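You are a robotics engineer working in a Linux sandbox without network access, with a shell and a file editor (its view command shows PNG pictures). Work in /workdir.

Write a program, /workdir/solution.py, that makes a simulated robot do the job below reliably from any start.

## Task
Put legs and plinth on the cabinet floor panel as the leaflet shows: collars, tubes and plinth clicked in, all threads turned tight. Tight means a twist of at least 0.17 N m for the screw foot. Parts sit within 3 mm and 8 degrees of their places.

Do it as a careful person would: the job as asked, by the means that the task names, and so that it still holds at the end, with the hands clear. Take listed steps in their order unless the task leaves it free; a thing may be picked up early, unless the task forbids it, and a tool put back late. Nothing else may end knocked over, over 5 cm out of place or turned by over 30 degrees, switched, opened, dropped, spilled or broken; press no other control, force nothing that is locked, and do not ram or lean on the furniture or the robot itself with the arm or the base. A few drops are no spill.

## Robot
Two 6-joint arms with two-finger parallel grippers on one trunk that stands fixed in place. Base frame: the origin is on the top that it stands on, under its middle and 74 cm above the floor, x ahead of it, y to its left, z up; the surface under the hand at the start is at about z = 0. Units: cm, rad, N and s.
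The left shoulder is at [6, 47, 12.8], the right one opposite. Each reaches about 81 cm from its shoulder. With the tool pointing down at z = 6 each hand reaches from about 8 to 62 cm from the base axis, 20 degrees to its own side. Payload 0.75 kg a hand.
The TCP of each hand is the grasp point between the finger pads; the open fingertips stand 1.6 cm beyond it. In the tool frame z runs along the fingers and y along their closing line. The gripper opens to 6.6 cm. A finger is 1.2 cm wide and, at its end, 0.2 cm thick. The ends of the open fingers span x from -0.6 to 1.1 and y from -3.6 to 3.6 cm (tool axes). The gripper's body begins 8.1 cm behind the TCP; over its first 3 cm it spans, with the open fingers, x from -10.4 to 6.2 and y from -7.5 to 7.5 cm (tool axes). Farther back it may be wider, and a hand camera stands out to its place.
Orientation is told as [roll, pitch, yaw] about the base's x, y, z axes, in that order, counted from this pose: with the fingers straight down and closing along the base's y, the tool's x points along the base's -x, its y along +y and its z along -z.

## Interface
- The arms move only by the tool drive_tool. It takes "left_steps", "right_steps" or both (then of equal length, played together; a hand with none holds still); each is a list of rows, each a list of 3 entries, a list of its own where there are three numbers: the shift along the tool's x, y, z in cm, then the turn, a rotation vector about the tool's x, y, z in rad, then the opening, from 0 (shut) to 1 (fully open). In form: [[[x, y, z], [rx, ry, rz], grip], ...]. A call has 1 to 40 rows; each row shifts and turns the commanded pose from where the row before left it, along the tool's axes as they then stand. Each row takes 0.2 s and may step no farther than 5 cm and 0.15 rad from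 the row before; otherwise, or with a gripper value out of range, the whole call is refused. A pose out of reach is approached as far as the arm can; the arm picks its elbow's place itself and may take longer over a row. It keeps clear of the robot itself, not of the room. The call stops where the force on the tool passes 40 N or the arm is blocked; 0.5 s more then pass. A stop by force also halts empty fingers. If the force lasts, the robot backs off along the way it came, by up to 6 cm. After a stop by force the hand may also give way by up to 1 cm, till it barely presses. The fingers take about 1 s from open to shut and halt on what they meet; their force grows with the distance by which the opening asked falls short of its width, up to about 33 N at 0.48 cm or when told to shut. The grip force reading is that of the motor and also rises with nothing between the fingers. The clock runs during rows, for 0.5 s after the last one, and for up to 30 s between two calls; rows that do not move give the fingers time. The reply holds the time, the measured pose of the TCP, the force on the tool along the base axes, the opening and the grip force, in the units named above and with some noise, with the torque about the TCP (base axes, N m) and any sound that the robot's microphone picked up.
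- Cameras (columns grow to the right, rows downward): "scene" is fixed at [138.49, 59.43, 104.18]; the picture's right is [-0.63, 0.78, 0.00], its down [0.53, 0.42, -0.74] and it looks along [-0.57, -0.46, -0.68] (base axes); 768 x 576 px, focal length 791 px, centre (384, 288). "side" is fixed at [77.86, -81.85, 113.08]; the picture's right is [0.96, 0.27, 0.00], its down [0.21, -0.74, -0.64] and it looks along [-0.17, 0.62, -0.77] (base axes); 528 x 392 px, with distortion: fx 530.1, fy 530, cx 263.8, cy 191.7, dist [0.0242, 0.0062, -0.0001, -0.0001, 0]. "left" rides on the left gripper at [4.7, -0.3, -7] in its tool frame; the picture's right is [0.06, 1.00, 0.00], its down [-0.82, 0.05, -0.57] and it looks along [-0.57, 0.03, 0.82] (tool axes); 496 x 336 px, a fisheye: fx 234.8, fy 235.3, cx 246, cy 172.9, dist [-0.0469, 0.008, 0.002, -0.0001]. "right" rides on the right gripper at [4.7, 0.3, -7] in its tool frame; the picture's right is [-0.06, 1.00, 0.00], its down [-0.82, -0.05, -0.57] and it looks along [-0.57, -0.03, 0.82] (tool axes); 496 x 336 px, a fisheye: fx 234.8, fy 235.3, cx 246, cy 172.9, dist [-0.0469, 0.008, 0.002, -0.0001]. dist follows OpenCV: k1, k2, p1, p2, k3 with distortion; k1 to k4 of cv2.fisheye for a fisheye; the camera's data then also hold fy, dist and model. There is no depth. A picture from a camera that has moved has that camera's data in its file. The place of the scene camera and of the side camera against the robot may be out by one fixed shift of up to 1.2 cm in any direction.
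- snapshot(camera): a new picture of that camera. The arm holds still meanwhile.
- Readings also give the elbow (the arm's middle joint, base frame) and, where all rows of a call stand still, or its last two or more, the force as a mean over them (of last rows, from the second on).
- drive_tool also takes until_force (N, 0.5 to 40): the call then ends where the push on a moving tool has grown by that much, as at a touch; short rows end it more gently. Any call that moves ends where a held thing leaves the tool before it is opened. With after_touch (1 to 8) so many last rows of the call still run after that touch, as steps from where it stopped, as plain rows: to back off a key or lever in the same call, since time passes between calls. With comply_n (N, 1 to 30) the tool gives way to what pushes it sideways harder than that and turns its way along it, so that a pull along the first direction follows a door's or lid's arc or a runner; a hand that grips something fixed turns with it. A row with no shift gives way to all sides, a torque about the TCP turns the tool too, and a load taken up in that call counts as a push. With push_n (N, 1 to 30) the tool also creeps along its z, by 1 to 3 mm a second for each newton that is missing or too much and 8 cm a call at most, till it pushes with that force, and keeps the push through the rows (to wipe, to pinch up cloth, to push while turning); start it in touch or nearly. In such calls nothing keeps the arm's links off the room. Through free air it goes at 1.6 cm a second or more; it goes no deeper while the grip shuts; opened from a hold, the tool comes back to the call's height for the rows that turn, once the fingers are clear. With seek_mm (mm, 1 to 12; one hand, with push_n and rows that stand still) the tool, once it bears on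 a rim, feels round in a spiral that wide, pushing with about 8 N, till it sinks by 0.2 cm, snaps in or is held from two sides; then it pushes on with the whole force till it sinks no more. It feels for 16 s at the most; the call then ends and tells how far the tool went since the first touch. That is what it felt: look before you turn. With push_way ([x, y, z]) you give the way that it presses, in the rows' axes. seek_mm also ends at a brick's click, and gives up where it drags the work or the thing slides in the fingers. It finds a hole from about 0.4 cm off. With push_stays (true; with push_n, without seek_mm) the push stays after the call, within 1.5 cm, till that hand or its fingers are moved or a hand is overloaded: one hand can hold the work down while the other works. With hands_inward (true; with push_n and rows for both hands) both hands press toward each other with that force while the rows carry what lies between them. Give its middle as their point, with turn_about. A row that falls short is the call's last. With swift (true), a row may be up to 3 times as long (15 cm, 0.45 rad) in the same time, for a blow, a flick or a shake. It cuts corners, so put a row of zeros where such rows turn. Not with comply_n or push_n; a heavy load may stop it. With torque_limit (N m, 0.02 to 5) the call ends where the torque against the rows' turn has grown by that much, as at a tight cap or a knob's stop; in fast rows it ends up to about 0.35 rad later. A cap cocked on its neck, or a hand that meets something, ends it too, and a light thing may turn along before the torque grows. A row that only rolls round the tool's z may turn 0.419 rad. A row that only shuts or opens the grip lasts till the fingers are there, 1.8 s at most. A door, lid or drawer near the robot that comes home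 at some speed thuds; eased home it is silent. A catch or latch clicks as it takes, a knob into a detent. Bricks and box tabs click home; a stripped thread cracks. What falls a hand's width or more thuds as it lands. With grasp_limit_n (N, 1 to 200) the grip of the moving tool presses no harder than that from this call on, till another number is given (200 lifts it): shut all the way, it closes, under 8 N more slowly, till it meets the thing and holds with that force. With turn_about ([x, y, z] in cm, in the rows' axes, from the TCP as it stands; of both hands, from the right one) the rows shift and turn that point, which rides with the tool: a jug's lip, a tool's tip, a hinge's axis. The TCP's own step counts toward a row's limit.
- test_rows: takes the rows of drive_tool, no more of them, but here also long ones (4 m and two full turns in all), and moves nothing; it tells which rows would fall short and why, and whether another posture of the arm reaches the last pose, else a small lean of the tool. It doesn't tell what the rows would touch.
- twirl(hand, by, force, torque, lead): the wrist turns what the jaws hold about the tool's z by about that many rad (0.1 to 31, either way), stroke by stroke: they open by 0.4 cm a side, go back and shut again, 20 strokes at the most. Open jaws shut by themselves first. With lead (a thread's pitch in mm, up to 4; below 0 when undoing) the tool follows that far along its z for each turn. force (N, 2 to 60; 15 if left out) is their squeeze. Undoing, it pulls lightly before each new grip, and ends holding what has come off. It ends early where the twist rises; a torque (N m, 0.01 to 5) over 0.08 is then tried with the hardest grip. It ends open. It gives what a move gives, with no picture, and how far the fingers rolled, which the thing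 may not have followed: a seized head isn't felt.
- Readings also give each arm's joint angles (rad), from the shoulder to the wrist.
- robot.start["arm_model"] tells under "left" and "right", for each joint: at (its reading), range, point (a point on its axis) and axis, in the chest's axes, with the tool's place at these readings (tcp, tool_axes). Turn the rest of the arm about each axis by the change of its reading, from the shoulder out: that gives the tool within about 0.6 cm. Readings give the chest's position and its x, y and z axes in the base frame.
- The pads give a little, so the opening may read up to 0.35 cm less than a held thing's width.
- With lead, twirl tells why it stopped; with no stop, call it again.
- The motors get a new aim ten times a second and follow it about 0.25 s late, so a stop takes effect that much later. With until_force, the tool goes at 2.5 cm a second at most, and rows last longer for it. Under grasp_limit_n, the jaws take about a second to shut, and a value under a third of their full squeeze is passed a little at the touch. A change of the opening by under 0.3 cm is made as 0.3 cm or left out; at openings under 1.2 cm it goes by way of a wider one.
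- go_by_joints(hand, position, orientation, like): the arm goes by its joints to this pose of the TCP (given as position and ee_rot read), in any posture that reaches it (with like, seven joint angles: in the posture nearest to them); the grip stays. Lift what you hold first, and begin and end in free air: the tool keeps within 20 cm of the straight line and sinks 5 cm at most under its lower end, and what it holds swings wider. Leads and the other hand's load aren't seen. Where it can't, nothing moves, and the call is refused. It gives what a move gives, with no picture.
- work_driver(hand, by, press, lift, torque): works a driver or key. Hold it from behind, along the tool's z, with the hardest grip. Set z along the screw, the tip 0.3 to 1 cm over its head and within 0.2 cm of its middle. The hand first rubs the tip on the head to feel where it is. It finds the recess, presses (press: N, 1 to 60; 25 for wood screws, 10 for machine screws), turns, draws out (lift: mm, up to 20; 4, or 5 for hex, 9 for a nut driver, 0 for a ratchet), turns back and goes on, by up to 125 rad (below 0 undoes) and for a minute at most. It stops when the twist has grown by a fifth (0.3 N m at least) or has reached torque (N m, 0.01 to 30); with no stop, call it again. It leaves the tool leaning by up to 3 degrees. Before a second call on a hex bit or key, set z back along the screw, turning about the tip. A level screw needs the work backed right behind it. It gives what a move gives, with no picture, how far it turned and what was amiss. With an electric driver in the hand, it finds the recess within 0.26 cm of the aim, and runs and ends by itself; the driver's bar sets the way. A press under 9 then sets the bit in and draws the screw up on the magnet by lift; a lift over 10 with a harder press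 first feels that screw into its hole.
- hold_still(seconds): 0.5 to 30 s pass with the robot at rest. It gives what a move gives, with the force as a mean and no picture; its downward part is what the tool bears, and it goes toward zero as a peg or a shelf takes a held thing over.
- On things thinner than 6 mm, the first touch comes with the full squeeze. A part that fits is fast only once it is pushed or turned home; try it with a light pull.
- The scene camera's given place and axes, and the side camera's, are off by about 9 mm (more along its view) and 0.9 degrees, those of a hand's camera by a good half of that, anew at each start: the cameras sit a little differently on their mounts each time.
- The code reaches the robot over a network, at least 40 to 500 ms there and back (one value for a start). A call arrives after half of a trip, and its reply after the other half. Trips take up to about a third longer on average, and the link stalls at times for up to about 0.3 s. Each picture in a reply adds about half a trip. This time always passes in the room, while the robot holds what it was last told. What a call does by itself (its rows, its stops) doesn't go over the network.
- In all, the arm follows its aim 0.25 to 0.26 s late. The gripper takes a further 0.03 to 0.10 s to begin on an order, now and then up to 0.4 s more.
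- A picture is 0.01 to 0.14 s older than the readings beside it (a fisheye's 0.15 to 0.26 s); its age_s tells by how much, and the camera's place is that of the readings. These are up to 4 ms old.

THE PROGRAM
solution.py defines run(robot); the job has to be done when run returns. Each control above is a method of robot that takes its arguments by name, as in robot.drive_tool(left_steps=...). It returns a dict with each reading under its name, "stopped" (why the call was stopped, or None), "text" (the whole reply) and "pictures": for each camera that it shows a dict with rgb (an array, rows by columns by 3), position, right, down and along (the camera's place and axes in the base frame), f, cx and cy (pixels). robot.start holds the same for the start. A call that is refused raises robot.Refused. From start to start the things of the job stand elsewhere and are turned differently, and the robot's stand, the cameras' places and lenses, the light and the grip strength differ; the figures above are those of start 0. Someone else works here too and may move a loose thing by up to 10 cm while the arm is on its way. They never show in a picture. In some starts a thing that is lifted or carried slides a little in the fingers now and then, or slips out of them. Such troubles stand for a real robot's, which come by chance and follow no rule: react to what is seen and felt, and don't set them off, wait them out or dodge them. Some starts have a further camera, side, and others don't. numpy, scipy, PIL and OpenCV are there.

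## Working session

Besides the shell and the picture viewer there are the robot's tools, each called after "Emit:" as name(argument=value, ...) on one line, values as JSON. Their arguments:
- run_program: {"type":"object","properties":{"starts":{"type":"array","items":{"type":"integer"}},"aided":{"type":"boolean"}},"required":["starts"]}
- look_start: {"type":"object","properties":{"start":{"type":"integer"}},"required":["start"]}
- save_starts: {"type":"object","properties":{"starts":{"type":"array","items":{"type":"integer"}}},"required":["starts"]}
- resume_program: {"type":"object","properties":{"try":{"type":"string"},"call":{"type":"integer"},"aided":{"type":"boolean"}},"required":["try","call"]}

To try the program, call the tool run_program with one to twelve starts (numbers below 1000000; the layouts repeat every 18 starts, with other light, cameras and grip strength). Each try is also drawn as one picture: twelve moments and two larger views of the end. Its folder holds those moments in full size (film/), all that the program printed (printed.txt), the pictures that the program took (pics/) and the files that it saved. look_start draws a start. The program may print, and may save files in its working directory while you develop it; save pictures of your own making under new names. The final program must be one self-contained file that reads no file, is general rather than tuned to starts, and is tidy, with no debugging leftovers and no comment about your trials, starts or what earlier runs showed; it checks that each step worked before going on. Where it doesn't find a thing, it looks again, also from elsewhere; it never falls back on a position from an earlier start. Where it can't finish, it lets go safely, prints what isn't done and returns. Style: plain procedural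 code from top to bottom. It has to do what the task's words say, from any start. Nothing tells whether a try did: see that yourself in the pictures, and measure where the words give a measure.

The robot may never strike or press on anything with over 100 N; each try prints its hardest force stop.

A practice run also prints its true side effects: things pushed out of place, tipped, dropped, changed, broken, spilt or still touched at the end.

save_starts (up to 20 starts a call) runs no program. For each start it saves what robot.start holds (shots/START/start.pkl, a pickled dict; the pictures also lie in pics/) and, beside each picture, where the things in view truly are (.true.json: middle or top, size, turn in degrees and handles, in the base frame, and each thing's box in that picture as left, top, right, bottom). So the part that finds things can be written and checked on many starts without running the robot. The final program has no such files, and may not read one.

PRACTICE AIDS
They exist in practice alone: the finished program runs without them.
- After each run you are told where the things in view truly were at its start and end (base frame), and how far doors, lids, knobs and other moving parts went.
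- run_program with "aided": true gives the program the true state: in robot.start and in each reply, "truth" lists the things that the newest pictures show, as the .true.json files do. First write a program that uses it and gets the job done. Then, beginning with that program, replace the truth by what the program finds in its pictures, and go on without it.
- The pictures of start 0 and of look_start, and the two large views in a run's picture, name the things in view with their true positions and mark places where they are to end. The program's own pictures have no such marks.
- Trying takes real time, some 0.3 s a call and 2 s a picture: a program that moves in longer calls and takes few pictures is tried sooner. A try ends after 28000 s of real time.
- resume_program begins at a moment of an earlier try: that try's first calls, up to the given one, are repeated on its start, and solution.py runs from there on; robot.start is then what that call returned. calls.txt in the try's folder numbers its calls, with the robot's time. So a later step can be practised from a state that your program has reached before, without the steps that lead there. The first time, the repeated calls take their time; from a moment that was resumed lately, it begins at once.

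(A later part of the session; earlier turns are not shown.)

View /tmp/m0.png

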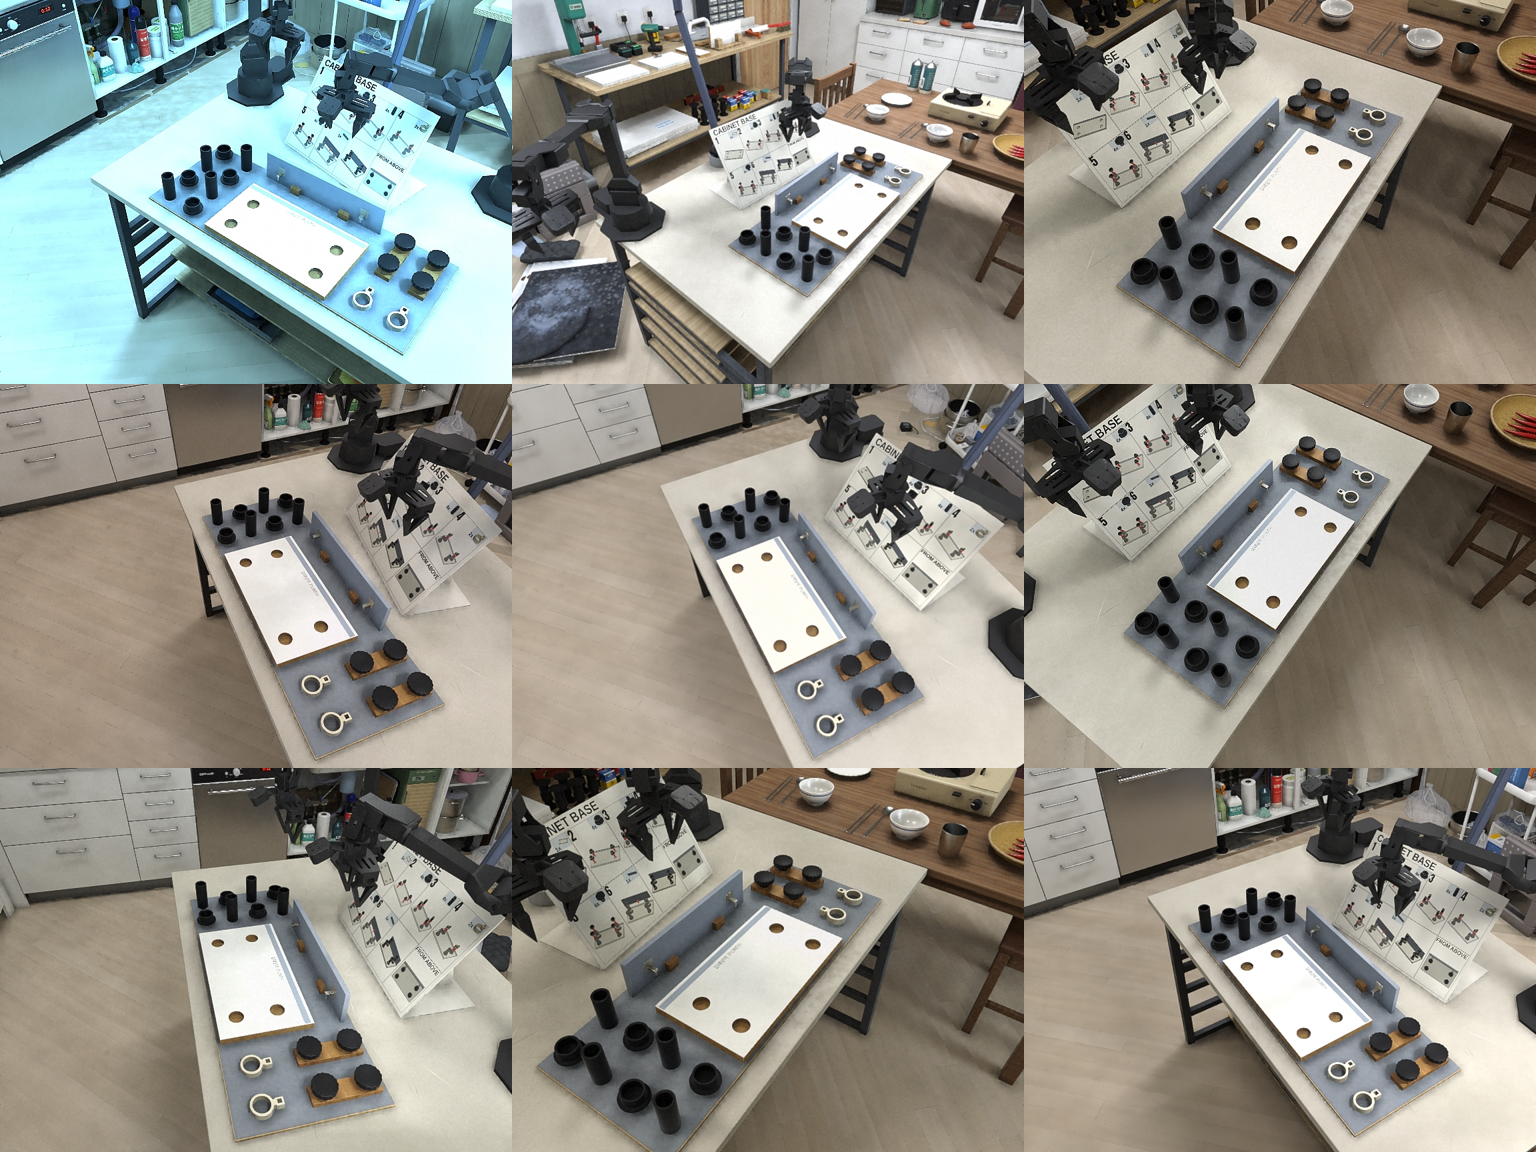

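View /tmp/m1.png

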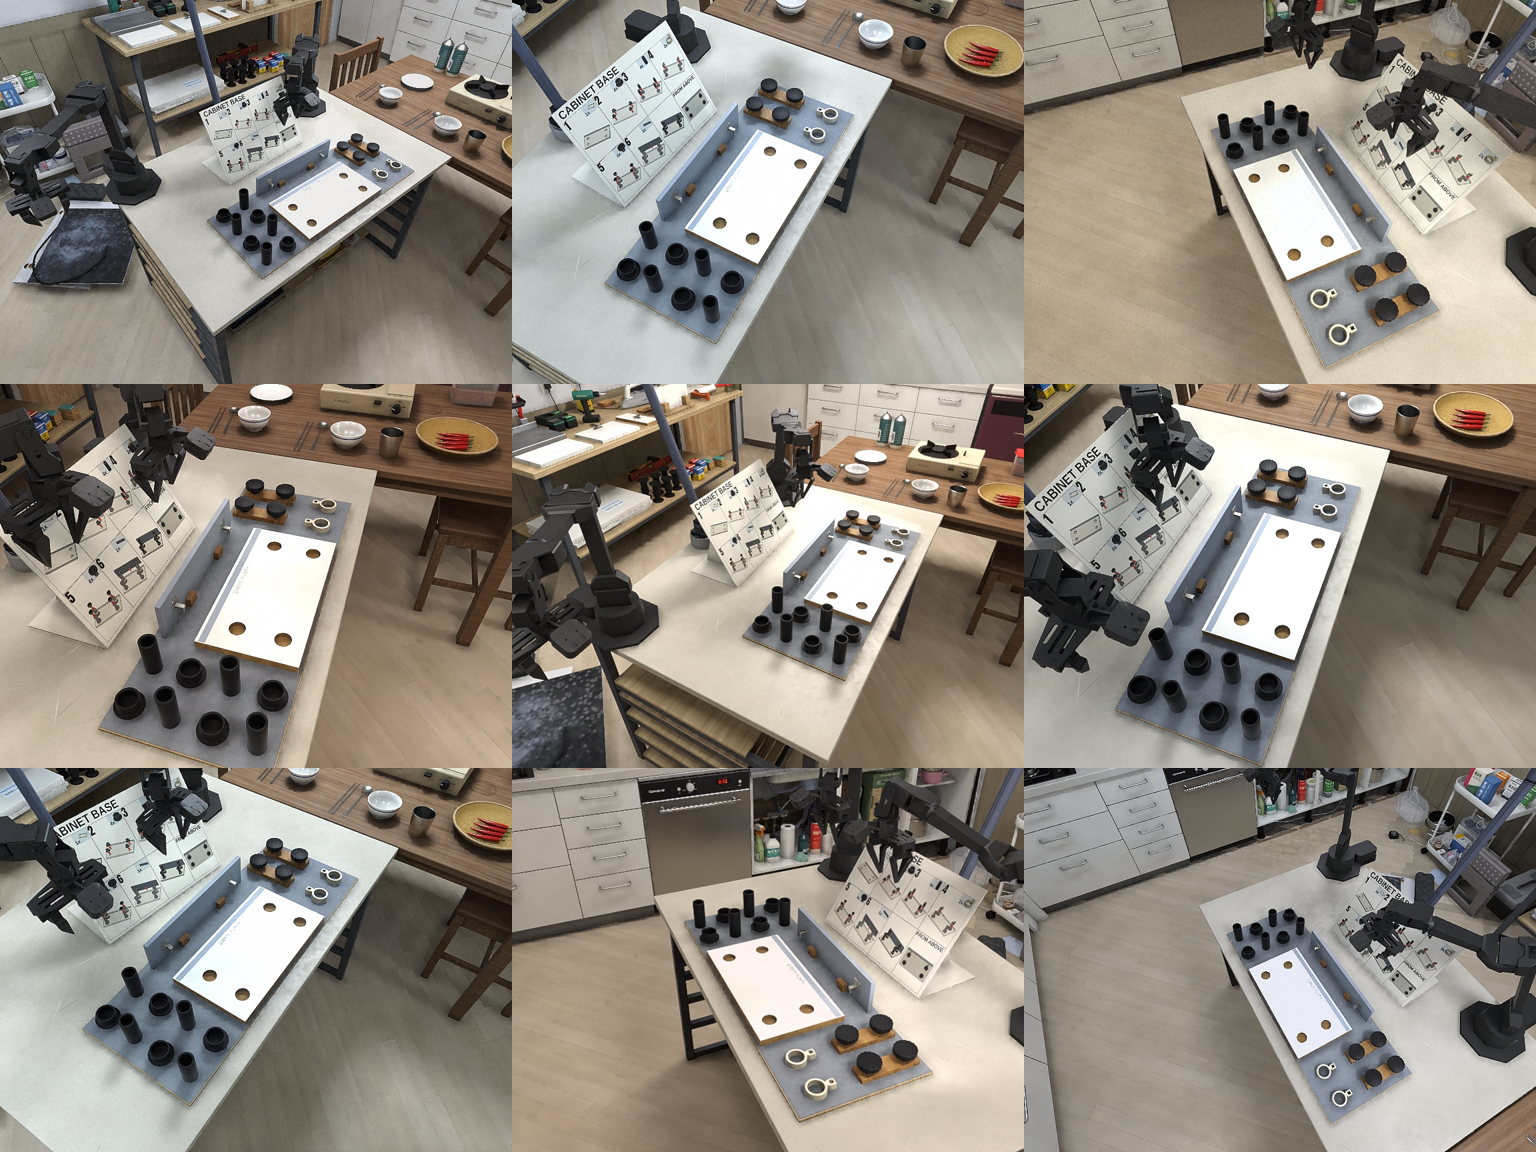

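```bash
cd /workdir; python3 -c "
import cv2, numpy as np
im=cv2.imread('shots/10/pics/000_scene.png')
cv2.imwrite('/tmp/a.png',cv2.resize(im[50:330,40:330],None,fx=4,fy=4,interpolation=cv2.INTER_CUBIC))
im=cv2.imread('shots/12/pics/000_scene.png')
cv2.imwrite('/tmp/b.png',cv2.resize(im[120:576,130:560],None,fx=3,fy=3,interpolation=cv2.INTER_CUBIC))
"
```

```text
(no output)
```

View /tmp/a.png

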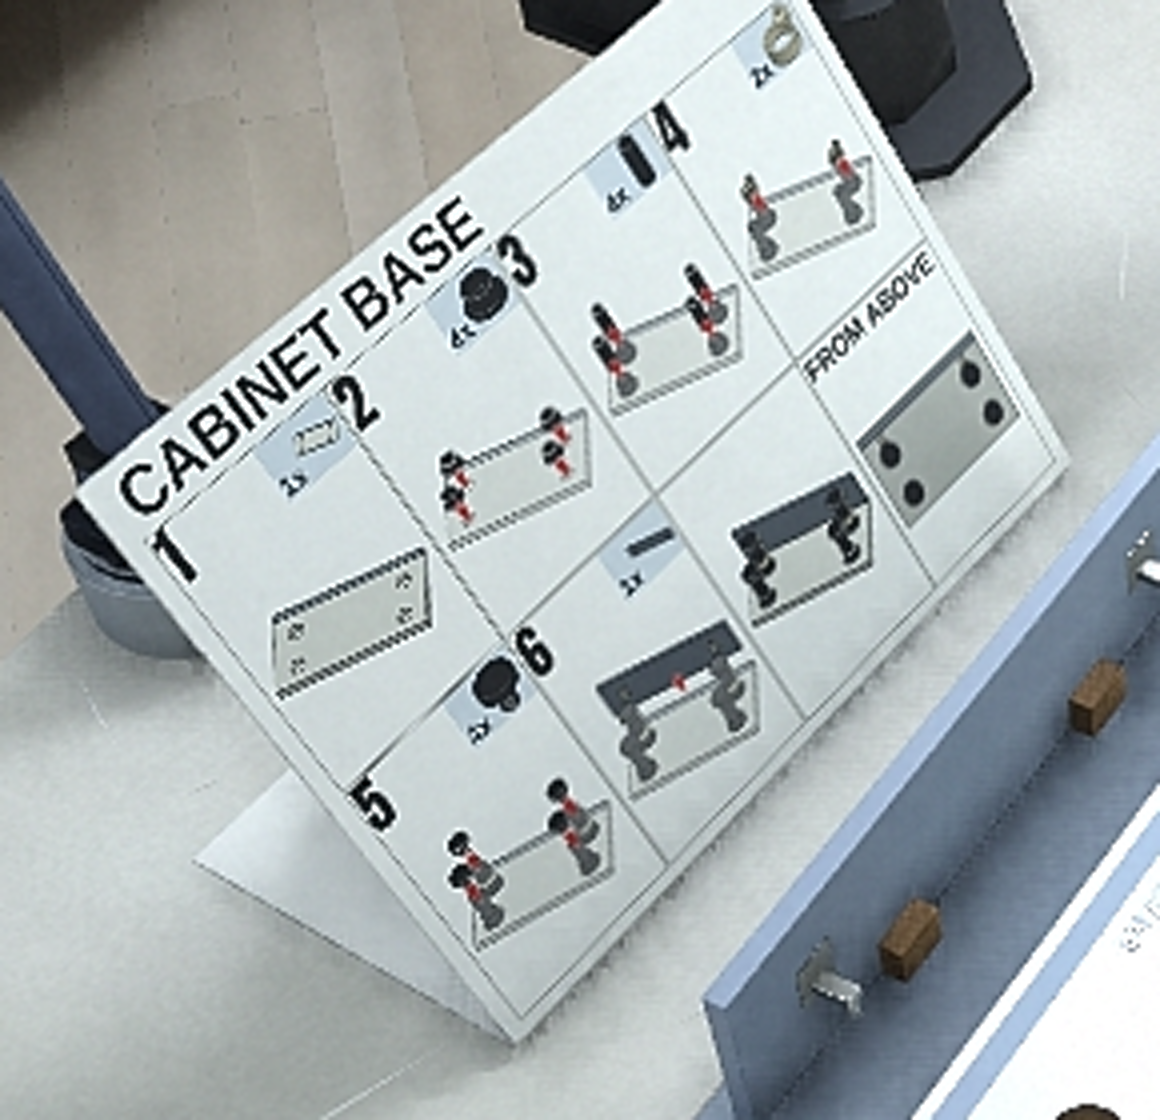

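View /tmp/b.png

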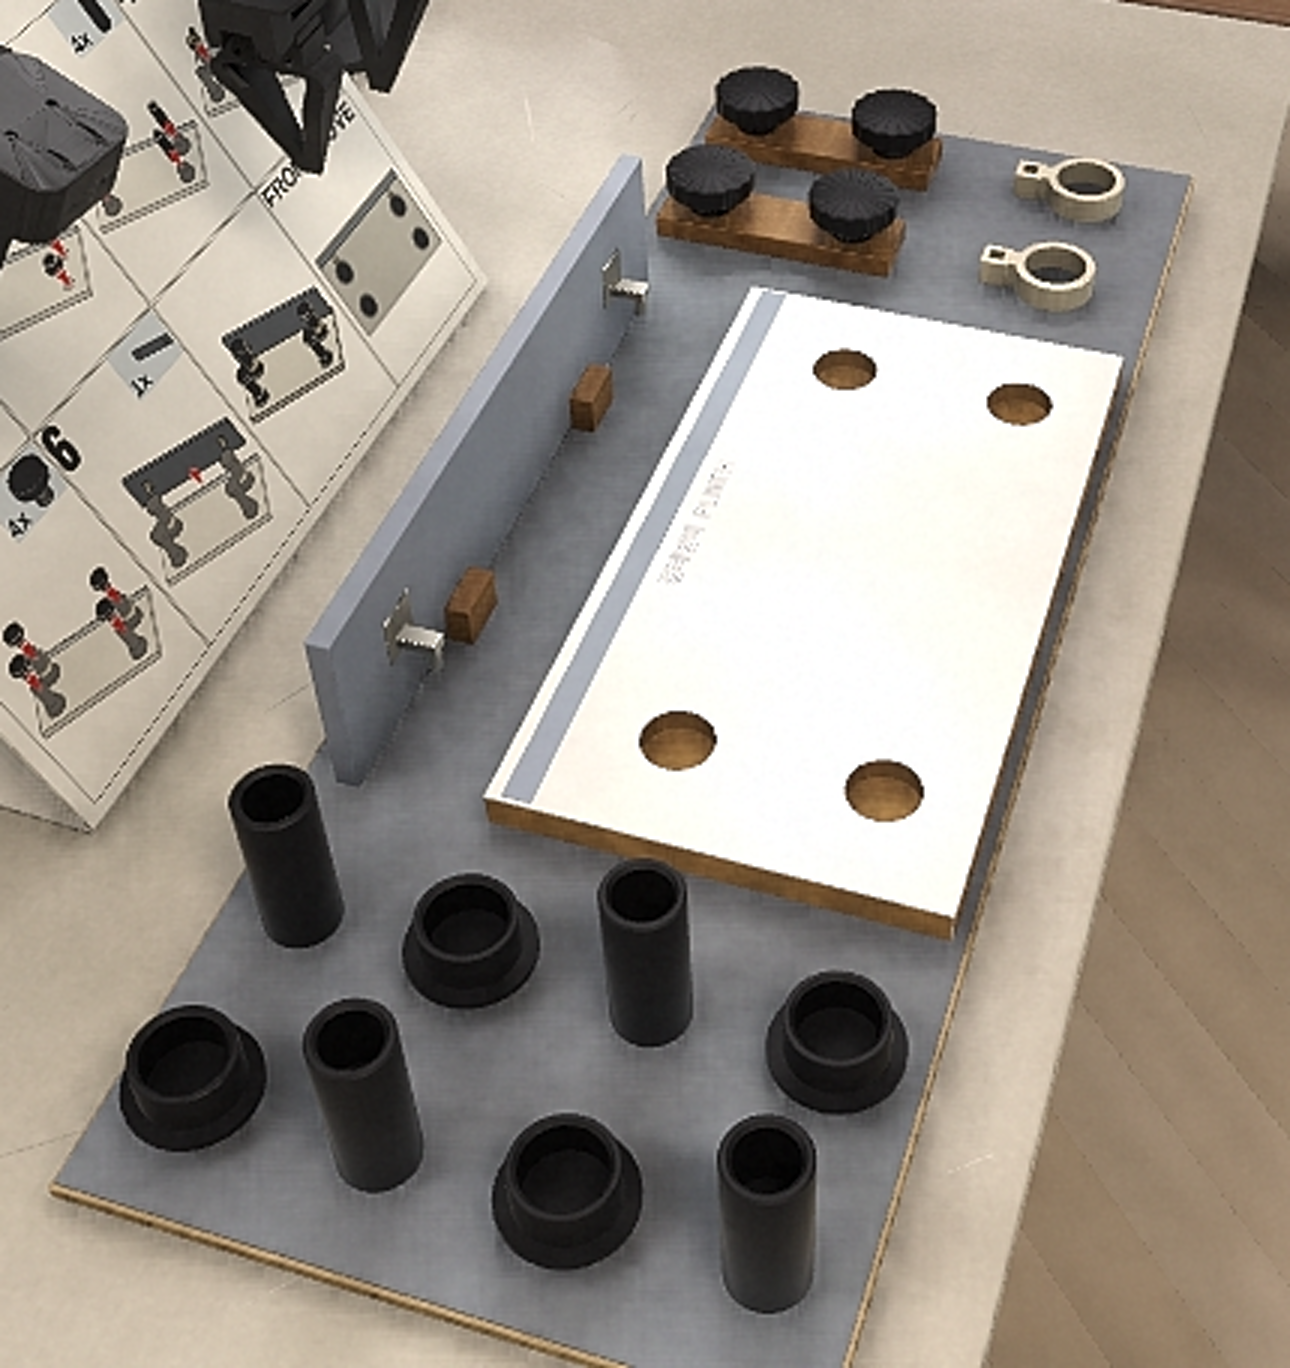

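```bash
mkdir -p /workdir/dev; cd /workdir; cat > dev/holes0.py <<'EOF'
import pickle, numpy as np, cv2
np.set_printoptions(precision=2,suppress=True)
def rectify(p,z,x0=35,x1=75,y0=-40,y1=50,s=10):
    xs=np.arange(x0,x1,1/s); ys=np.arange(y0,y1,1/s)
    X,Y=np.meshgrid(xs,ys,indexing='ij')
    P=np.stack([X,Y,np.full_like(X,z)],-1)-p['position']
    u=P@p['right']/(P@p['along'])*p['f']+p['cx']; v=P@p['down']/(P@p['along'])*p['f']+p['cy']
    return cv2.remap(p['rgb'],u.astype('f4'),v.astype('f4'),cv2.INTER_CUBIC)
H=[]
ims=[]
for i in range(18):
    s=pickle.load(open(f'shots/{i}/start.pkl','rb')); p=s['pictures']['scene']
    im=rectify(p,2.7); ims.append(im)
    g=im.min(2)
    m=(g>185).astype('u1')
    m[:, :200]=0; m[:,680:]=0; m[:120]=0; m[360:]=0
    cs,h=cv2.findContours(m,cv2.RETR_CCOMP,cv2.CHAIN_APPROX_NONE)
    out=[]
    for c,hh in zip(cs,h[0]):
        a=cv2.contourArea(c)
        if hh[3]>=0 and 600<a<1500:
            (u,v),(w,hh2),_=cv2.fitEllipse(c); out.append([35+v/10,-40+u/10,(w+hh2)/20])
    if len(out)==4:
        out=np.array(sorted(out,key=lambda o:(o[1]>5,o[0]))); H.append(out); print(i,out.ravel())
print(np.mean(H,0))
cv2.imwrite('/tmp/a.png',np.vstack([ims[2],ims[3],ims[12]])[...,::-1])
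EOF
python3 dev/holes0.py
```

```text
1 [55.41 -8.2   3.37 64.92 -8.19  3.41 55.51 18.92  3.31 65.04 18.97  3.32]
2 [56.78 -8.65  3.61 66.32 -8.57  3.59 56.66 18.47  3.57 66.2  18.56  3.58]
3 [52.96 -7.03  3.65 62.57 -7.09  3.63 53.23 20.22  3.63 62.86 20.13  3.64]
4 [57.03 -6.8   3.51 66.44 -6.71  3.5  56.68 19.9   3.48 66.13 19.99  3.53]
5 [54.38 -7.86  3.69 64.11 -7.87  3.68 54.5  19.81  3.65 64.24 19.78  3.67]
6 [56.06 -8.75  3.65 65.66 -8.73  3.66 56.08 18.55  3.58 65.65 18.54  3.61]
7 [53.85 -9.3   3.67 63.51 -9.27  3.63 53.84 17.61  3.6  63.44 17.6   3.57]
8 [57.82 -6.78  3.46 67.07 -6.86  3.44 57.63 19.59  3.41 66.89 19.54  3.45]
9 [53.77 -5.86  3.62 63.38 -5.78  3.61 53.14 21.8   3.63 62.76 21.9   3.56]
10 [54.08 -8.65  3.59 63.67 -8.69  3.58 53.96 18.46  3.57 63.54 18.39  3.53]
11 [56.36 -8.58  3.57 65.77 -8.64  3.58 56.42 18.38  3.5  65.81 18.35  3.51]
12 [56.68 -8.37  3.6  66.23 -8.28  3.59 56.59 18.66  3.57 66.13 18.77  3.59]
14 [53.65 -7.92  3.61 63.24 -8.03  3.59 53.67 19.57  3.58 63.32 19.4   3.58]
15 [55.2  -8.57  3.57 64.76 -8.62  3.57 55.35 18.28  3.53 64.87 18.21  3.52]
16 [ 57.78 -10.36   3.64  67.42 -10.16   3.64  57.18  16.95   3.6   66.84
  17.14   3.62]
17 [52.9  -9.41  3.64 62.57 -9.33  3.66 52.93 18.02  3.61 62.57 18.08  3.64]
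[[55.29 -8.19  3.59]
 [64.85 -8.18  3.58]
 [55.21 18.95  3.55]
 [64.77 18.96  3.56]]
```

View /tmp/a.png

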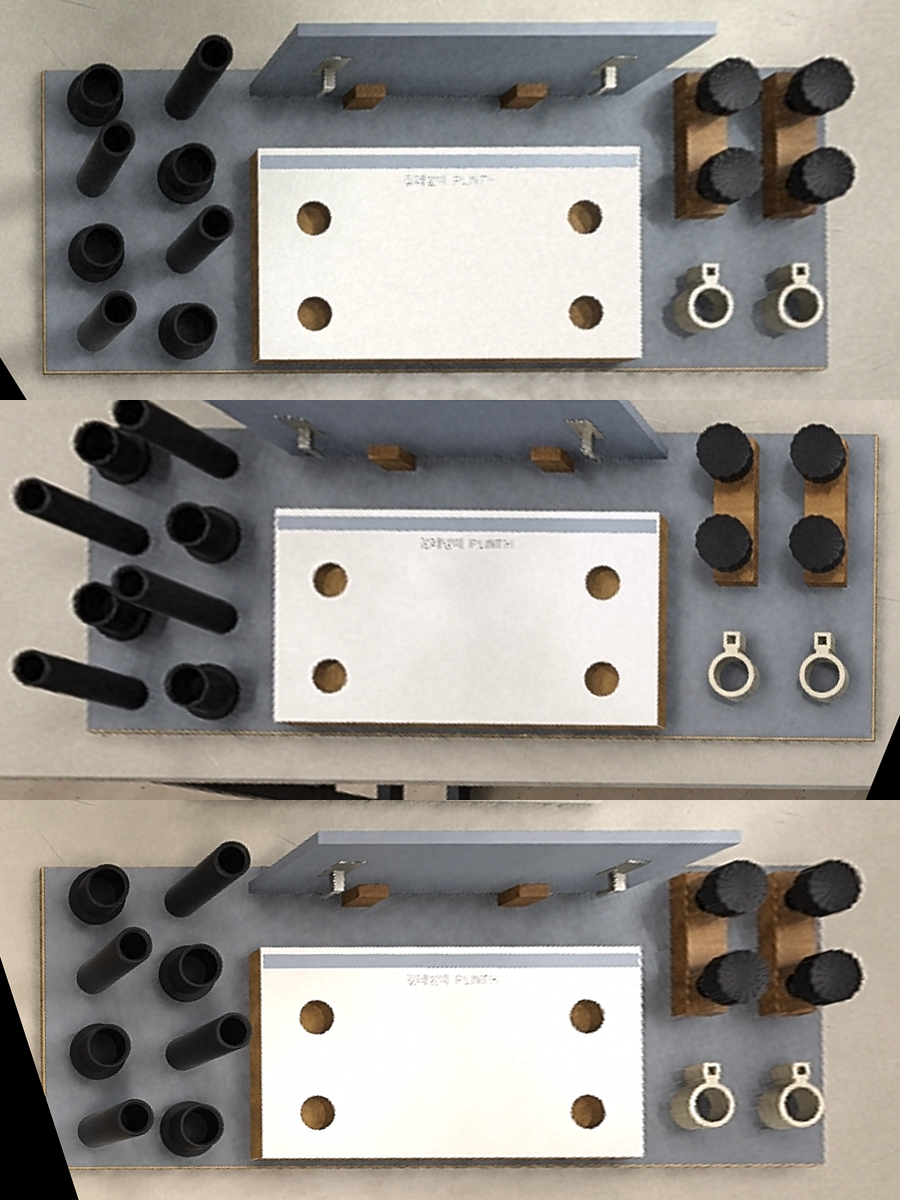

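Emit:
save_starts(starts=[18,19,20,21,22,23,41,58,77,100,213,999,4321,55555,123456,700001,812345,900017,31337,27182])

```text
shots/18: start.pkl, pics/000_scene.true.json, pics/000_right.true.json, pics/000_left.true.json, pics/000_side.true.json
shots/19: start.pkl, pics/000_scene.true.json, pics/000_right.true.json, pics/000_left.true.json, pics/000_side.true.json
shots/20: start.pkl, pics/000_scene.true.json, pics/000_right.true.json, pics/000_left.true.json, pics/000_side.true.json
shots/21: start.pkl, pics/000_scene.true.json, pics/000_right.true.json, pics/000_left.true.json, pics/000_side.true.json
shots/22: start.pkl, pics/000_scene.true.json, pics/000_right.true.json, pics/000_left.true.json, pics/000_side.true.json
shots/23: start.pkl, pics/000_scene.true.json, pics/000_right.true.json, pics/000_left.true.json, pics/000_side.true.json
shots/41: start.pkl, pics/000_scene.true.json, pics/000_right.true.json, pics/000_left.true.json, pics/000_side.true.json
shots/58: start.pkl, pics/000_scene.true.json, pics/000_right.true.json, pics/000_left.true.json, pics/000_side.true.json
shots/77: start.pkl, pics/000_scene.true.json, pics/000_right.true.json, pics/000_left.true.json, pics/000_side.true.json
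shots/100: start.pkl, pics/000_scene.true.json, pics/000_right.true.json, pics/000_left.true.json, pics/000_side.true.json
shots/213: start.pkl, pics/000_scene.true.json, pics/000_right.true.json, pics/000_left.true.json, pics/000_side.true.json
shots/999: start.pkl, pics/000_scene.true.json, pics/000_right.true.json, pics/000_left.true.json, pics/000_side.true.json
shots/4321: start.pkl, pics/000_scene.true.json, pics/000_right.true.json, pics/000_left.true.json, pics/000_side.true.json
shots/55555: start.pkl, pics/000_scene.true.json, pics/000_right.true.json, pics/000_left.true.json, pics/000_side.true.json
shots/123456: start.pkl, pics/000_scene.true.json, pics/000_right.true.json, pics/000_left.true.json, pics/000_side.true.json
shots/700001: start.pkl, pics/000_scene.true.json, pics/000_right.true.json, pics/000_left.true.json, pics/000_side.true.json
shots/812345: start.pkl, pics/000_scene.true.json, pics/000_right.true.json, pics/000_left.true.json, pics/000_side.true.json
shots/900017: start.pkl, pics/000_scene.true.json, pics/000_right.true.json, pics/000_left.true.json, pics/000_side.true.json
shots/31337: start.pkl, pics/000_scene.true.json, pics/000_right.true.json, pics/000_left.true.json, pics/000_side.true.json
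shots/27182: start.pkl, pics/000_scene.true.json, pics/000_right.true.json, pics/000_left.true.json, pics/000_side.true.json
```

```bash
cd /workdir; python3 -c "
import json,pickle,glob,os
for i in sorted(int(x) for x in os.listdir('shots')):
    if i<18: continue
    d=json.load(open(f'/workdir/shots/{i}/pics/000_scene.true.json'))
    s=pickle.load(open(f'shots/{i}/start.pkl','rb'))
    T=d['things']
    print(i,i%18,len(T),[ (t['centre'],t['yaw']) for t in T if t['name'] in('plinth','leg leaflet')], s['left_position'], s['right_position'], len(s['pictures']), s['pictures']['scene']['position'], s['pictures']['left']['f'],s['pictures']['left']['rgb'].shape)
"
```

```text
18 0 16 [([42.9, 5.5, 5.5], 90.0), ([20.3, 3.0, 13.3], 78.0)] [34.89, 6.53, 24.7] [27.85, -76.34, 27.0] 4 [ 98.87 -84.79  96.76] 234.8 (336, 496, 3)
19 1 16 [([42.9, 5.5, 5.5], 90.0), ([22.1, 3.2, 13.3], 86.0)] [34.45, 8.47, 22.31] [33.27, -25.35, 25.83] 4 [104.61  59.84  77.94] 234.8 (336, 496, 3)
20 2 16 [([42.9, 5.5, 5.5], 90.0), ([17.2, 2.1, 13.3], 88.0)] [33.89, 10.38, 22.3] [30.45, -18.24, 27.85] 4 [ 93.88 -61.19  71.81] 234.8 (336, 496, 3)
21 3 16 [([42.9, 5.5, 5.5], 90.0), ([20.8, 3.4, 13.3], 79.0)] [34.07, 9.75, 26.36] [33.02, -25.62, 22.53] 4 [119.08  59.9   64.95] 234.8 (336, 496, 3)
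22 4 16 [([42.9, 5.5, 5.5], 90.0), ([18.5, 4.0, 13.3], 98.0)] [34.08, 9.74, 22.32] [44.12, -35.05, 22.38] 4 [93.94 69.73 65.58] 234.8 (336, 496, 3)
23 5 16 [([42.9, 5.5, 5.5], 90.0), ([17.6, 2.4, 13.3], 88.0)] [34.33, 8.81, 22.24] [29.57, -19.54, 29.23] 4 [ 75.84 -55.79  84.94] 234.8 (336, 496, 3)
41 5 16 [([42.9, 5.5, 5.5], 90.0), ([17.6, 2.4, 13.3], 88.0)] [36.72, 66.52, 21.28] [28.85, -20.63, 29.05] 4 [ 85.42 -61.48  76.04] 234.8 (336, 496, 3)
58 4 16 [([42.9, 5.5, 5.5], 90.0), ([18.5, 4.0, 13.3], 98.0)] [34.34, 8.8, 22.34] [27.85, -76.3, 26.96] 4 [108.26 -57.81 108.96] 234.8 (336, 496, 3)
77 5 16 [([42.9, 5.5, 5.5], 90.0), ([17.6, 2.4, 13.3], 88.0)] [34.25, 9.12, 22.27] [28.13, -21.59, 30.44] 4 [96.1  45.37 92.76] 234.8 (336, 496, 3)
100 10 16 [([42.9, 5.5, 5.5], 90.0), ([22.3, 6.9, 13.3], 86.0)] [34.95, 5.84, 22.28] [27.73, -76.15, 21.26] 4 [106.87 -76.95  98.77] 234.8 (336, 496, 3)
213 15 16 [([42.9, 5.5, 5.5], 90.0), ([20.5, 8.5, 13.3], 82.0)] [34.14, 9.58, 22.32] [35.5, -22.18, 22.46] 4 [103.93  66.6  122.16] 234.8 (336, 496, 3)
999 9 16 [([42.9, 5.5, 5.5], 90.0), ([18.9, 2.9, 13.3], 94.0)] [33.87, 10.47, 22.32] [27.82, -76.28, 24.64] 4 [ 99.73 -94.43  86.52] 234.8 (336, 496, 3)
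4321 1 16 [([42.9, 5.5, 5.5], 90.0), ([22.1, 3.2, 13.3], 86.0)] [28.5, 5.57, 26.93] [37.01, -19.52, 22.45] 4 [ 88.22 -60.21  76.86] 234.8 (336, 496, 3)
27182 2 16 [([42.9, 5.5, 5.5], 90.0), ([17.2, 2.1, 13.3], 88.0)] [33.87, 10.47, 22.32] [33.05, -25.69, 27.28] 4 [78.48 68.03 83.48] 234.8 (336, 496, 3)
31337 17 16 [([42.9, 5.5, 5.5], 90.0), ([19.8, 4.0, 13.3], 96.0)] [34.1, 9.75, 25.17] [27.74, -76.17, 21.36] 4 [121.57 -69.62  94.34] 234.8 (336, 496, 3)
55555 7 16 [([42.9, 5.5, 5.5], 90.0), ([20.1, 9.1, 13.3], 94.0)] [35.21, 4.26, 22.19] [37.39, -26.13, 22.46] 4 [69.22 60.7  88.2 ] 234.8 (336, 496, 3)
123456 12 16 [([42.9, 5.5, 5.5], 90.0), ([22.9, 2.3, 13.3], 89.0)] [34.24, 9.17, 22.3] [29.37, -19.82, 28.41] 4 [103.02  97.36  93.34] 234.8 (336, 496, 3)
700001 17 16 [([42.9, 5.5, 5.5], 90.0), ([19.8, 4.0, 13.3], 96.0)] [33.95, 10.25, 22.29] [28.72, -20.77, 29.3] 4 [96.48 62.52 76.39] 234.8 (336, 496, 3)
812345 5 16 [([42.9, 5.5, 5.5], 90.0), ([17.6, 2.4, 13.3], 88.0)] [36.69, 66.53, 21.27] [34.74, -23.37, 26.0] 4 [ 96.33 101.08 118.49] 234.8 (336, 496, 3)
900017 17 16 [([42.9, 5.5, 5.5], 90.0), ([19.8, 4.0, 13.3], 96.0)] [34.63, 7.7, 22.27] [42.92, -33.78, 22.45] 4 [106.25  63.36  66.5 ] 234.8 (336, 496, 3)
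```

```bash
cd /workdir; cat > solution.py <<'EOF'
import numpy as np, time, pickle
from scipy.spatial.transform import Rotation as Rot
np.set_printoptions(precision=3,suppress=True,linewidth=200)
R0=np.diag([-1.,1,-1])
SH={'left':np.array([6,47,12.8]),'right':np.array([6,-47,12.8])}
def pose(r,h): return np.array(r[h+'_position'],float), Rot.from_euler('xyz',r[h+'_ee_rot']).as_matrix()@R0
def ori(az,tilt,roll=0): return Rot.from_euler('ZYZ',[az,-tilt,roll]).as_matrix()@R0
def rows(p0,Ra,p1,Rb,g,step=2.5,rs=0.1):
    w=Rot.from_matrix(Ra.T@Rb).as_rotvec(); n=int(max(1,np.ceil(np.linalg.norm(p1-p0)/step),np.ceil(np.linalg.norm(w)/rs)))
    out=[];R=Ra
    for i in range(n):
        out.append([list(R.T@(p1-p0)/n),list(w/n),g]); R=R@Rot.from_rotvec(w/n).as_matrix()
    return out
def run(robot):
    print([a for a in dir(robot) if not a.startswith('_')])
    cmd={h:pose(robot.start,h) for h in SH}
    log=[]
    def go(h,p,R,g=1.,snap=True):
        p=np.array(p,float); t=time.time()
        r=robot.drive_tool(**{h+'_steps':rows(*cmd[h],p,R,g)})
        cmd[h]=(p,R); pm,Rm=pose(r,h)
        print(h,'t',r['t'],'real',round(time.time()-t,2),'cmd',p,'err',pm-p,np.degrees(Rot.from_matrix(Rm@R.T).as_rotvec()),r['stopped'],list(r['pictures']),r[h+'_ft_force'],r[h+'_joint angles'])
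        if snap:
            t=time.time(); s=robot.snapshot(camera=h); print('  snap',round(time.time()-t,2),s.get('t'),list(s['pictures']),pose(s,h)[0]-p)
            log.append((h,p,R,s))
        return r
    def az(h,p): return np.arctan2(p[1]-SH[h][1],p[0]-SH[h][0])
    r=go('left',[42,25,26],ori(-0.5,0),snap=False)
    print(r['text']); print(r.keys())
    r=go('right',[42,-25,26],ori(0.5,0))
    for p,t in [([50,-25,16],0),([55,-10,16],.4),([60,-11,16],.7),([64.7,-8,12],.75),([55,-8,14],.5)]:
        go('right',p,ori(az('right',p),t))
    robot.snapshot(camera='scene'); robot.snapshot(camera='side')
    p=[55,-8,22]
    go('right',p,ori(az('right',p),.6,1.5),snap=False)
    go('right',p,ori(az('right',p),.6,2.9))
    robot.snapshot(camera='scene'); robot.snapshot(camera='side')
    go('right',p,ori(az('right',p),.6,1.5),snap=False)
    go('right',[42,-25,26],ori(0.5,0),snap=False)
    for p,t in [([42,25,20],0),([46,36,14],0),([58,36,10],0),([55,19,10],0),([50,12,16],0),([64.7,19,8],.4)]:
        go('left',p,ori(az('left',p),t))
    robot.snapshot(camera='scene')
    pickle.dump(log,open('log.pkl','wb'))
EOF
```

```text
(no output)
```

Emit:
run_program(starts=[12], aided=true)

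```text
start 12: the program crashed; ended at 5 s after 3 calls; force stops 0; side effects: none; picture: runs/003_start12/film.png
truly, at the start (base frame, cm): plinth clip middle [63.5, 31.7, 1.7], turned 90.0 degrees; plinth clip middle [63.5, 40.7, 1.7], turned 90.0 degrees; leg collar middle [66.7, -20.5, 2.6], turned 90.0 degrees; leg tube middle [66.7, -29.5, 5.0], turned 90.0 degrees; screw foot middle [52.5, 31.7, 3.0], turned 90.0 degrees; leg collar middle [58.9, -29.5, 2.6], turned 90.0 degrees; leg tube middle [58.9, -20.5, 5.0], turned 90.0 degrees; screw foot middle [43.8, 31.7, 3.0], turned 90.0 degrees; leg collar middle [51.1, -20.5, 2.6], turned 90.0 degrees; leg tube middle [51.1, -29.5, 5.0], turned 90.0 degrees; screw foot middle [52.5, 40.7, 3.0], turned 90.0 degrees; leg collar middle [43.3, -29.5, 2.6], turned 90.0 degrees; leg tube middle [43.3, -20.5, 5.0], turned 90.0 degrees; screw foot middle [43.8, 40.7, 3.0], turned 90.0 degrees; plinth middle [42.9, 5.5, 5.5], turned 90.0 degrees; leg leaflet middle [22.9, 2.3, 13.3], turned 89.0 degrees
truly, at the end (base frame, cm): plinth clip middle [63.5, 31.7, 1.7], turned 90.0 degrees; plinth clip middle [63.5, 40.7, 1.7], turned 90.0 degrees; leg collar middle [66.7, -20.5, 2.6], turned 90.0 degrees; leg tube middle [66.7, -29.5, 5.0], turned 90.0 degrees; screw foot middle [52.5, 31.7, 3.0], turned 90.0 degrees; leg collar middle [58.9, -29.5, 2.6], turned 90.0 degrees; leg tube middle [58.9, -20.5, 5.0], turned 90.0 degrees; screw foot middle [43.8, 31.7, 3.0], turned 90.0 degrees; leg collar middle [51.1, -20.5, 2.6], turned 90.0 degrees; leg tube middle [51.1, -29.5, 5.0], turned 90.0 degrees; screw foot middle [52.5, 40.7, 3.0], turned 90.0 degrees; leg collar middle [43.3,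 -29.5, 2.6], turned 90.0 degrees; leg tube middle [43.3, -20.5, 5.0], turned 90.0 degrees; screw foot middle [43.8, 40.7, 3.0], turned 90.0 degrees; plinth middle [42.9, 5.5, 5.5], turned 90.0 degrees; grey kit board middle [55.0, 5.5, 1.6], turned 90.0 degrees
['Refused', 'start']
left t 2.5 real 2.12 cmd [42. 25. 26.] err [ 0.24 -0.29 -1.04] [0.342 0.988 0.173] None [] [11.4, -6.6, 2.1] [0.55, 0.251, 0.0, 1.168, 0.005, 1.74, 0.052]
t: 2.5
left_position: [42.24, 24.71, 24.96]
left_ee_rot: [-0.003, 0.018, -0.497]
left_ft_force: [11.4, -6.6, 2.1]
left_moment: [-0.2, -0.22, 0.01]
left_width: 6.6
left_gripper_force: 0.2
left_joint angles: [0.55, 0.251, 0.0, 1.168, 0.005, 1.74, 0.052]
left_elbow: [17.3, 40.09, 40.4]
right_position: [30.22, -18.44, 26.31]
right_ee_rot: [-0.003, 0.005, 0.002]
right_ft_force: [0.4, -0.6, 0.2]
right_moment: [0.01, 0.02, -0.01]
right_width: 6.6
right_gripper_force: 0.0
right_joint angles: [0.866, 0.065, 0.0, 1.377, 0.002, 1.709, 0.864]
right_elbow: [11.1, -41.0, 42.41]
left joints allow a turn about the tool's z of: [2.967, -2.967]
chest position: [0.01, -0.0, 12.81]
chest axes: [[1.0, 0.0, 0.0], [0.0, 1.0, 0.0], [0.0, 0.0, 1.0]]
dict_keys(['stopped', 'text', 't', 'left_position', 'left_ee_rot', 'left_ft_force', 'left_moment', 'left_width', 'left_gripper_force', 'left_joint angles', 'left_elbow', 'right_position', 'right_ee_rot', 'right_ft_force', 'right_moment', 'right_width', 'right_gripper_force', 'right_joint angles', 'right_elbow', "left joints allow a turn about the tool's z of", 'chest position', 'chest axes', 'truth', 'pictures'])
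right t 4.5 real 1.66 cmd [ 42. -25.  26.] err [-0.39  0.13  0.22] [ 0.544 -0.161 -0.17 ] None [] [-14.9, -8.5, -10.7] [0.553, 0.216, 0.0, 1.175, 0.007, 1.744, 0.056]
Traceback (most recent call last):
  File "solution.py", line 30, in run
    r=go('right',[42,-25,26],ori(0.5,0))
  File "solution.py", line 24, in go
    t=time.time(); s=robot.snapshot(camera=h); print('  snap',round(time.time()-t,2),s.get('t'),list(s['pictures']),pose(s,h)[0]-p)
                                                                                                                    ~~~~^^^^^
  File "solution.py", line 6, in pose
    def pose(r,h): return np.array(r[h+'_position'],float), Rot.from_euler('xyz',r[h+'_ee_rot']).as_matrix()@R0
                                   ~^^^^^^^^^^^^^^^
KeyError: 'right_position'
```

```bash
cd /workdir; sed -i "s/,s.get('t'),list(s\['pictures'\]),pose(s,h)\[0\]-p)/,list(s),[t for t in s.get('truth',[]) if 'board' in t['name'] or 'panel' in t['name']])/; s/log.append((h,p,R,s))/log.append((h,p,R,r,s))/" solution.py; ls -R runs | head -40; cat runs/003_start12/calls.txt
```

```text
runs:
003_start12

runs/003_start12:
calls.txt
film
film.png
pics
printed.txt
solution.py

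runs/003_start12/film:
00_0s.png
01_0s.png
02_0s.png
03_0s.png
04_0s.png
05_0s.png
06_5s.png
07_5s.png
08_5s.png
09_5s.png
10_5s.png
11_5s.png

runs/003_start12/pics:
000_left.json
000_left.png
000_right.json
000_right.png
000_scene.json
000_scene.png
000_side.json
000_side.png
003_right.json
003_right.png
1 2.5 s drive_tool
2 4.5 s drive_tool
3 4.7 s snapshot
```

Emit:
run_program(starts=[12], aided=true)

```text
start 12: the program ran to its end; ended at 48 s after 35 calls; force stops 0; side effects: none; picture: runs/004_start12/film.png
truly, at the start (base frame, cm): plinth clip middle [63.5, 31.7, 1.7], turned 90.0 degrees; plinth clip middle [63.5, 40.7, 1.7], turned 90.0 degrees; leg collar middle [66.7, -20.5, 2.6], turned 90.0 degrees; leg tube middle [66.7, -29.5, 5.0], turned 90.0 degrees; screw foot middle [52.5, 31.7, 3.0], turned 90.0 degrees; leg collar middle [58.9, -29.5, 2.6], turned 90.0 degrees; leg tube middle [58.9, -20.5, 5.0], turned 90.0 degrees; screw foot middle [43.8, 31.7, 3.0], turned 90.0 degrees; leg collar middle [51.1, -20.5, 2.6], turned 90.0 degrees; leg tube middle [51.1, -29.5, 5.0], turned 90.0 degrees; screw foot middle [52.5, 40.7, 3.0], turned 90.0 degrees; leg collar middle [43.3, -29.5, 2.6], turned 90.0 degrees; leg tube middle [43.3, -20.5, 5.0], turned 90.0 degrees; screw foot middle [43.8, 40.7, 3.0], turned 90.0 degrees; plinth middle [42.9, 5.5, 5.5], turned 90.0 degrees; leg leaflet middle [22.9, 2.3, 13.3], turned 89.0 degrees
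truly, at the end (base frame, cm): plinth clip middle [63.5, 31.7, 1.7], turned 90.0 degrees; plinth clip middle [63.5, 40.7, 1.7], turned 90.0 degrees; leg collar middle [66.7, -20.5, 2.6], turned 90.0 degrees; leg tube middle [66.7, -29.5, 5.0], turned 90.0 degrees; screw foot middle [52.5, 31.7, 3.0], turned 90.0 degrees; leg collar middle [58.9, -29.5, 2.6], turned 90.0 degrees; leg tube middle [58.9, -20.5, 5.0], turned 90.0 degrees; screw foot middle [43.8, 31.7, 3.0], turned 90.0 degrees; leg collar middle [51.1, -20.5, 2.6], turned 90.0 degrees; leg tube middle [51.1, -29.5, 5.0], turned 90.0 degrees; screw foot middle [52.5, 40.7, 3.0], turned 90.0 degrees; leg collar middle [43.3, -29.5, 2.6], turned 90.0 degrees; leg tube middle [43.3, -20.5, 5.0], turned 90.0 degrees; screw foot middle [43.8, 40.7, 3.0], turned 90.0 degrees; plinth middle [42.9, 5.5, 5.5], turned 90.0 degrees; cabinet floor panel middle [59.2, 5.5, 1.8], turned 90.0 degrees
: 0, 'foot_top_z': [0.9, 2.7]}]
right t 29.3 real 2.98 cmd [55. -8. 22.] err [ 0.19  0.23 -1.97] [-1.258  1.483  0.385] None [] [3.6, 2.6, -2.1] [0.672, 0.623, 0.0, 0.84, 0.002, 1.112, -1.508]
right t 33.7 real 3.64 cmd [ 42. -25.  26.] err [ 0.48  0.49 -1.03] [-0.17   1.019  0.57 ] None [] [16.4, 10.9, 6.5] [0.55, 0.264, 0.0, 1.148, 0.005, 1.747, 0.04]
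left t 35.0 real 1.32 cmd [42. 25. 20.] err [ 0.18  0.02 -0.71] [0.221 1.139 0.436] None [] [16.8, -9.9, 4.9] [0.543, 0.236, 0.0, 1.381, 0.007, 1.546, 0.0]
  snap 0.74 ['stopped', 'text', 'taken', 'truth', 'pictures'] [{'name': 'grey kit board', 'centre': [55.0, 5.5, 1.6], 'size': [80.0, 31.0, 3.1], 'yaw': 90.0, 'tilt': 0, 'foot_top_z': [0.0, 3.1]}]
left t 37.4 real 1.66 cmd [46. 36. 14.] err [-0.05 -0.11  0.07] [-0.697  0.49  -0.206] None [] [8.2, -3.1, 4.1] [0.265, 0.22, 0.0, 1.578, 0.014, 1.351, -0.012]
  snap 0.69 ['stopped', 'text', 'taken', 'truth', 'pictures'] [{'name': 'grey kit board', 'centre': [55.0, 5.5, 1.6], 'size': [80.0, 31.0, 3.1], 'yaw': 90.0, 'tilt': 0, 'foot_top_z': [0.0, 3.1]}]
left t 39.8 real 1.68 cmd [58. 36. 10.] err [-0.42 -0.01  0.16] [-1.068 -0.063 -0.377] None [] [-23.1, 3.6, -4.8] [0.204, 0.646, 0.0, 1.026, 0.017, 1.466, -0.014]
  snap 0.88 ['stopped', 'text', 'taken', 'truth', 'pictures'] [{'name': 'grey kit board', 'centre': [55.0, 5.5, 1.6], 'size': [80.0, 31.0, 3.1], 'yaw': 90.0, 'tilt': 0, 'foot_top_z': [0.0, 3.1]}]
left t 42.4 real 1.82 cmd [55. 19. 10.] err [-0.33  0.17  0.4 ] [-0.462 -0.     0.122] None [] [-25.4, 13.8, -5.3] [0.517, 0.824, 0.0, 0.696, 0.007, 1.62, 0.0]
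  snap 0.69 ['stopped', 'text', 'taken', 'truth', 'pictures'] [{'name': 'grey kit board', 'centre': [55.0, 5.5, 1.6], 'size': [80.0, 31.0, 3.1], 'yaw': 90.0, 'tilt': 0, 'foot_top_z': [0.0, 3.1]}]
left t 44.6 real 1.5 cmd [50. 12. 16.] err [ 0.19  0.74 -0.21] [-0.229  0.544  0.801] None [] [-10.4, 8.6, -2.4] [0.656, 0.948, 0.0, 0.271, 0.009, 1.929, 0.0]
  snap 0.69 ['stopped', 'text', 'taken', 'truth', 'pictures'] [{'name': 'grey kit board', 'centre': [55.0, 5.5, 1.6], 'size': [80.0, 31.0, 3.1], 'yaw': 90.0, 'tilt': 0, 'foot_top_z': [0.0, 3.1]}]
left t 47.4 real 2.19 cmd [64.7 19.   8. ] err [-0.09  0.48  0.05] [-0.163  0.521  0.251] None [] [-16.5, 8.1, 0.2] [0.436, 0.894, 0.0, 0.691, 0.009, 1.164, -0.005]
  snap 0.83 ['stopped', 'text', 'taken', 'truth', 'pictures'] [{'name': 'cabinet floor panel', 'centre': [59.2, 5.5, 1.8], 'size': [38.0, 21.0, 1.8], 'yaw': 90.0, 'tilt': 0, 'foot_top_z': [0.9, 2.7]}]
```

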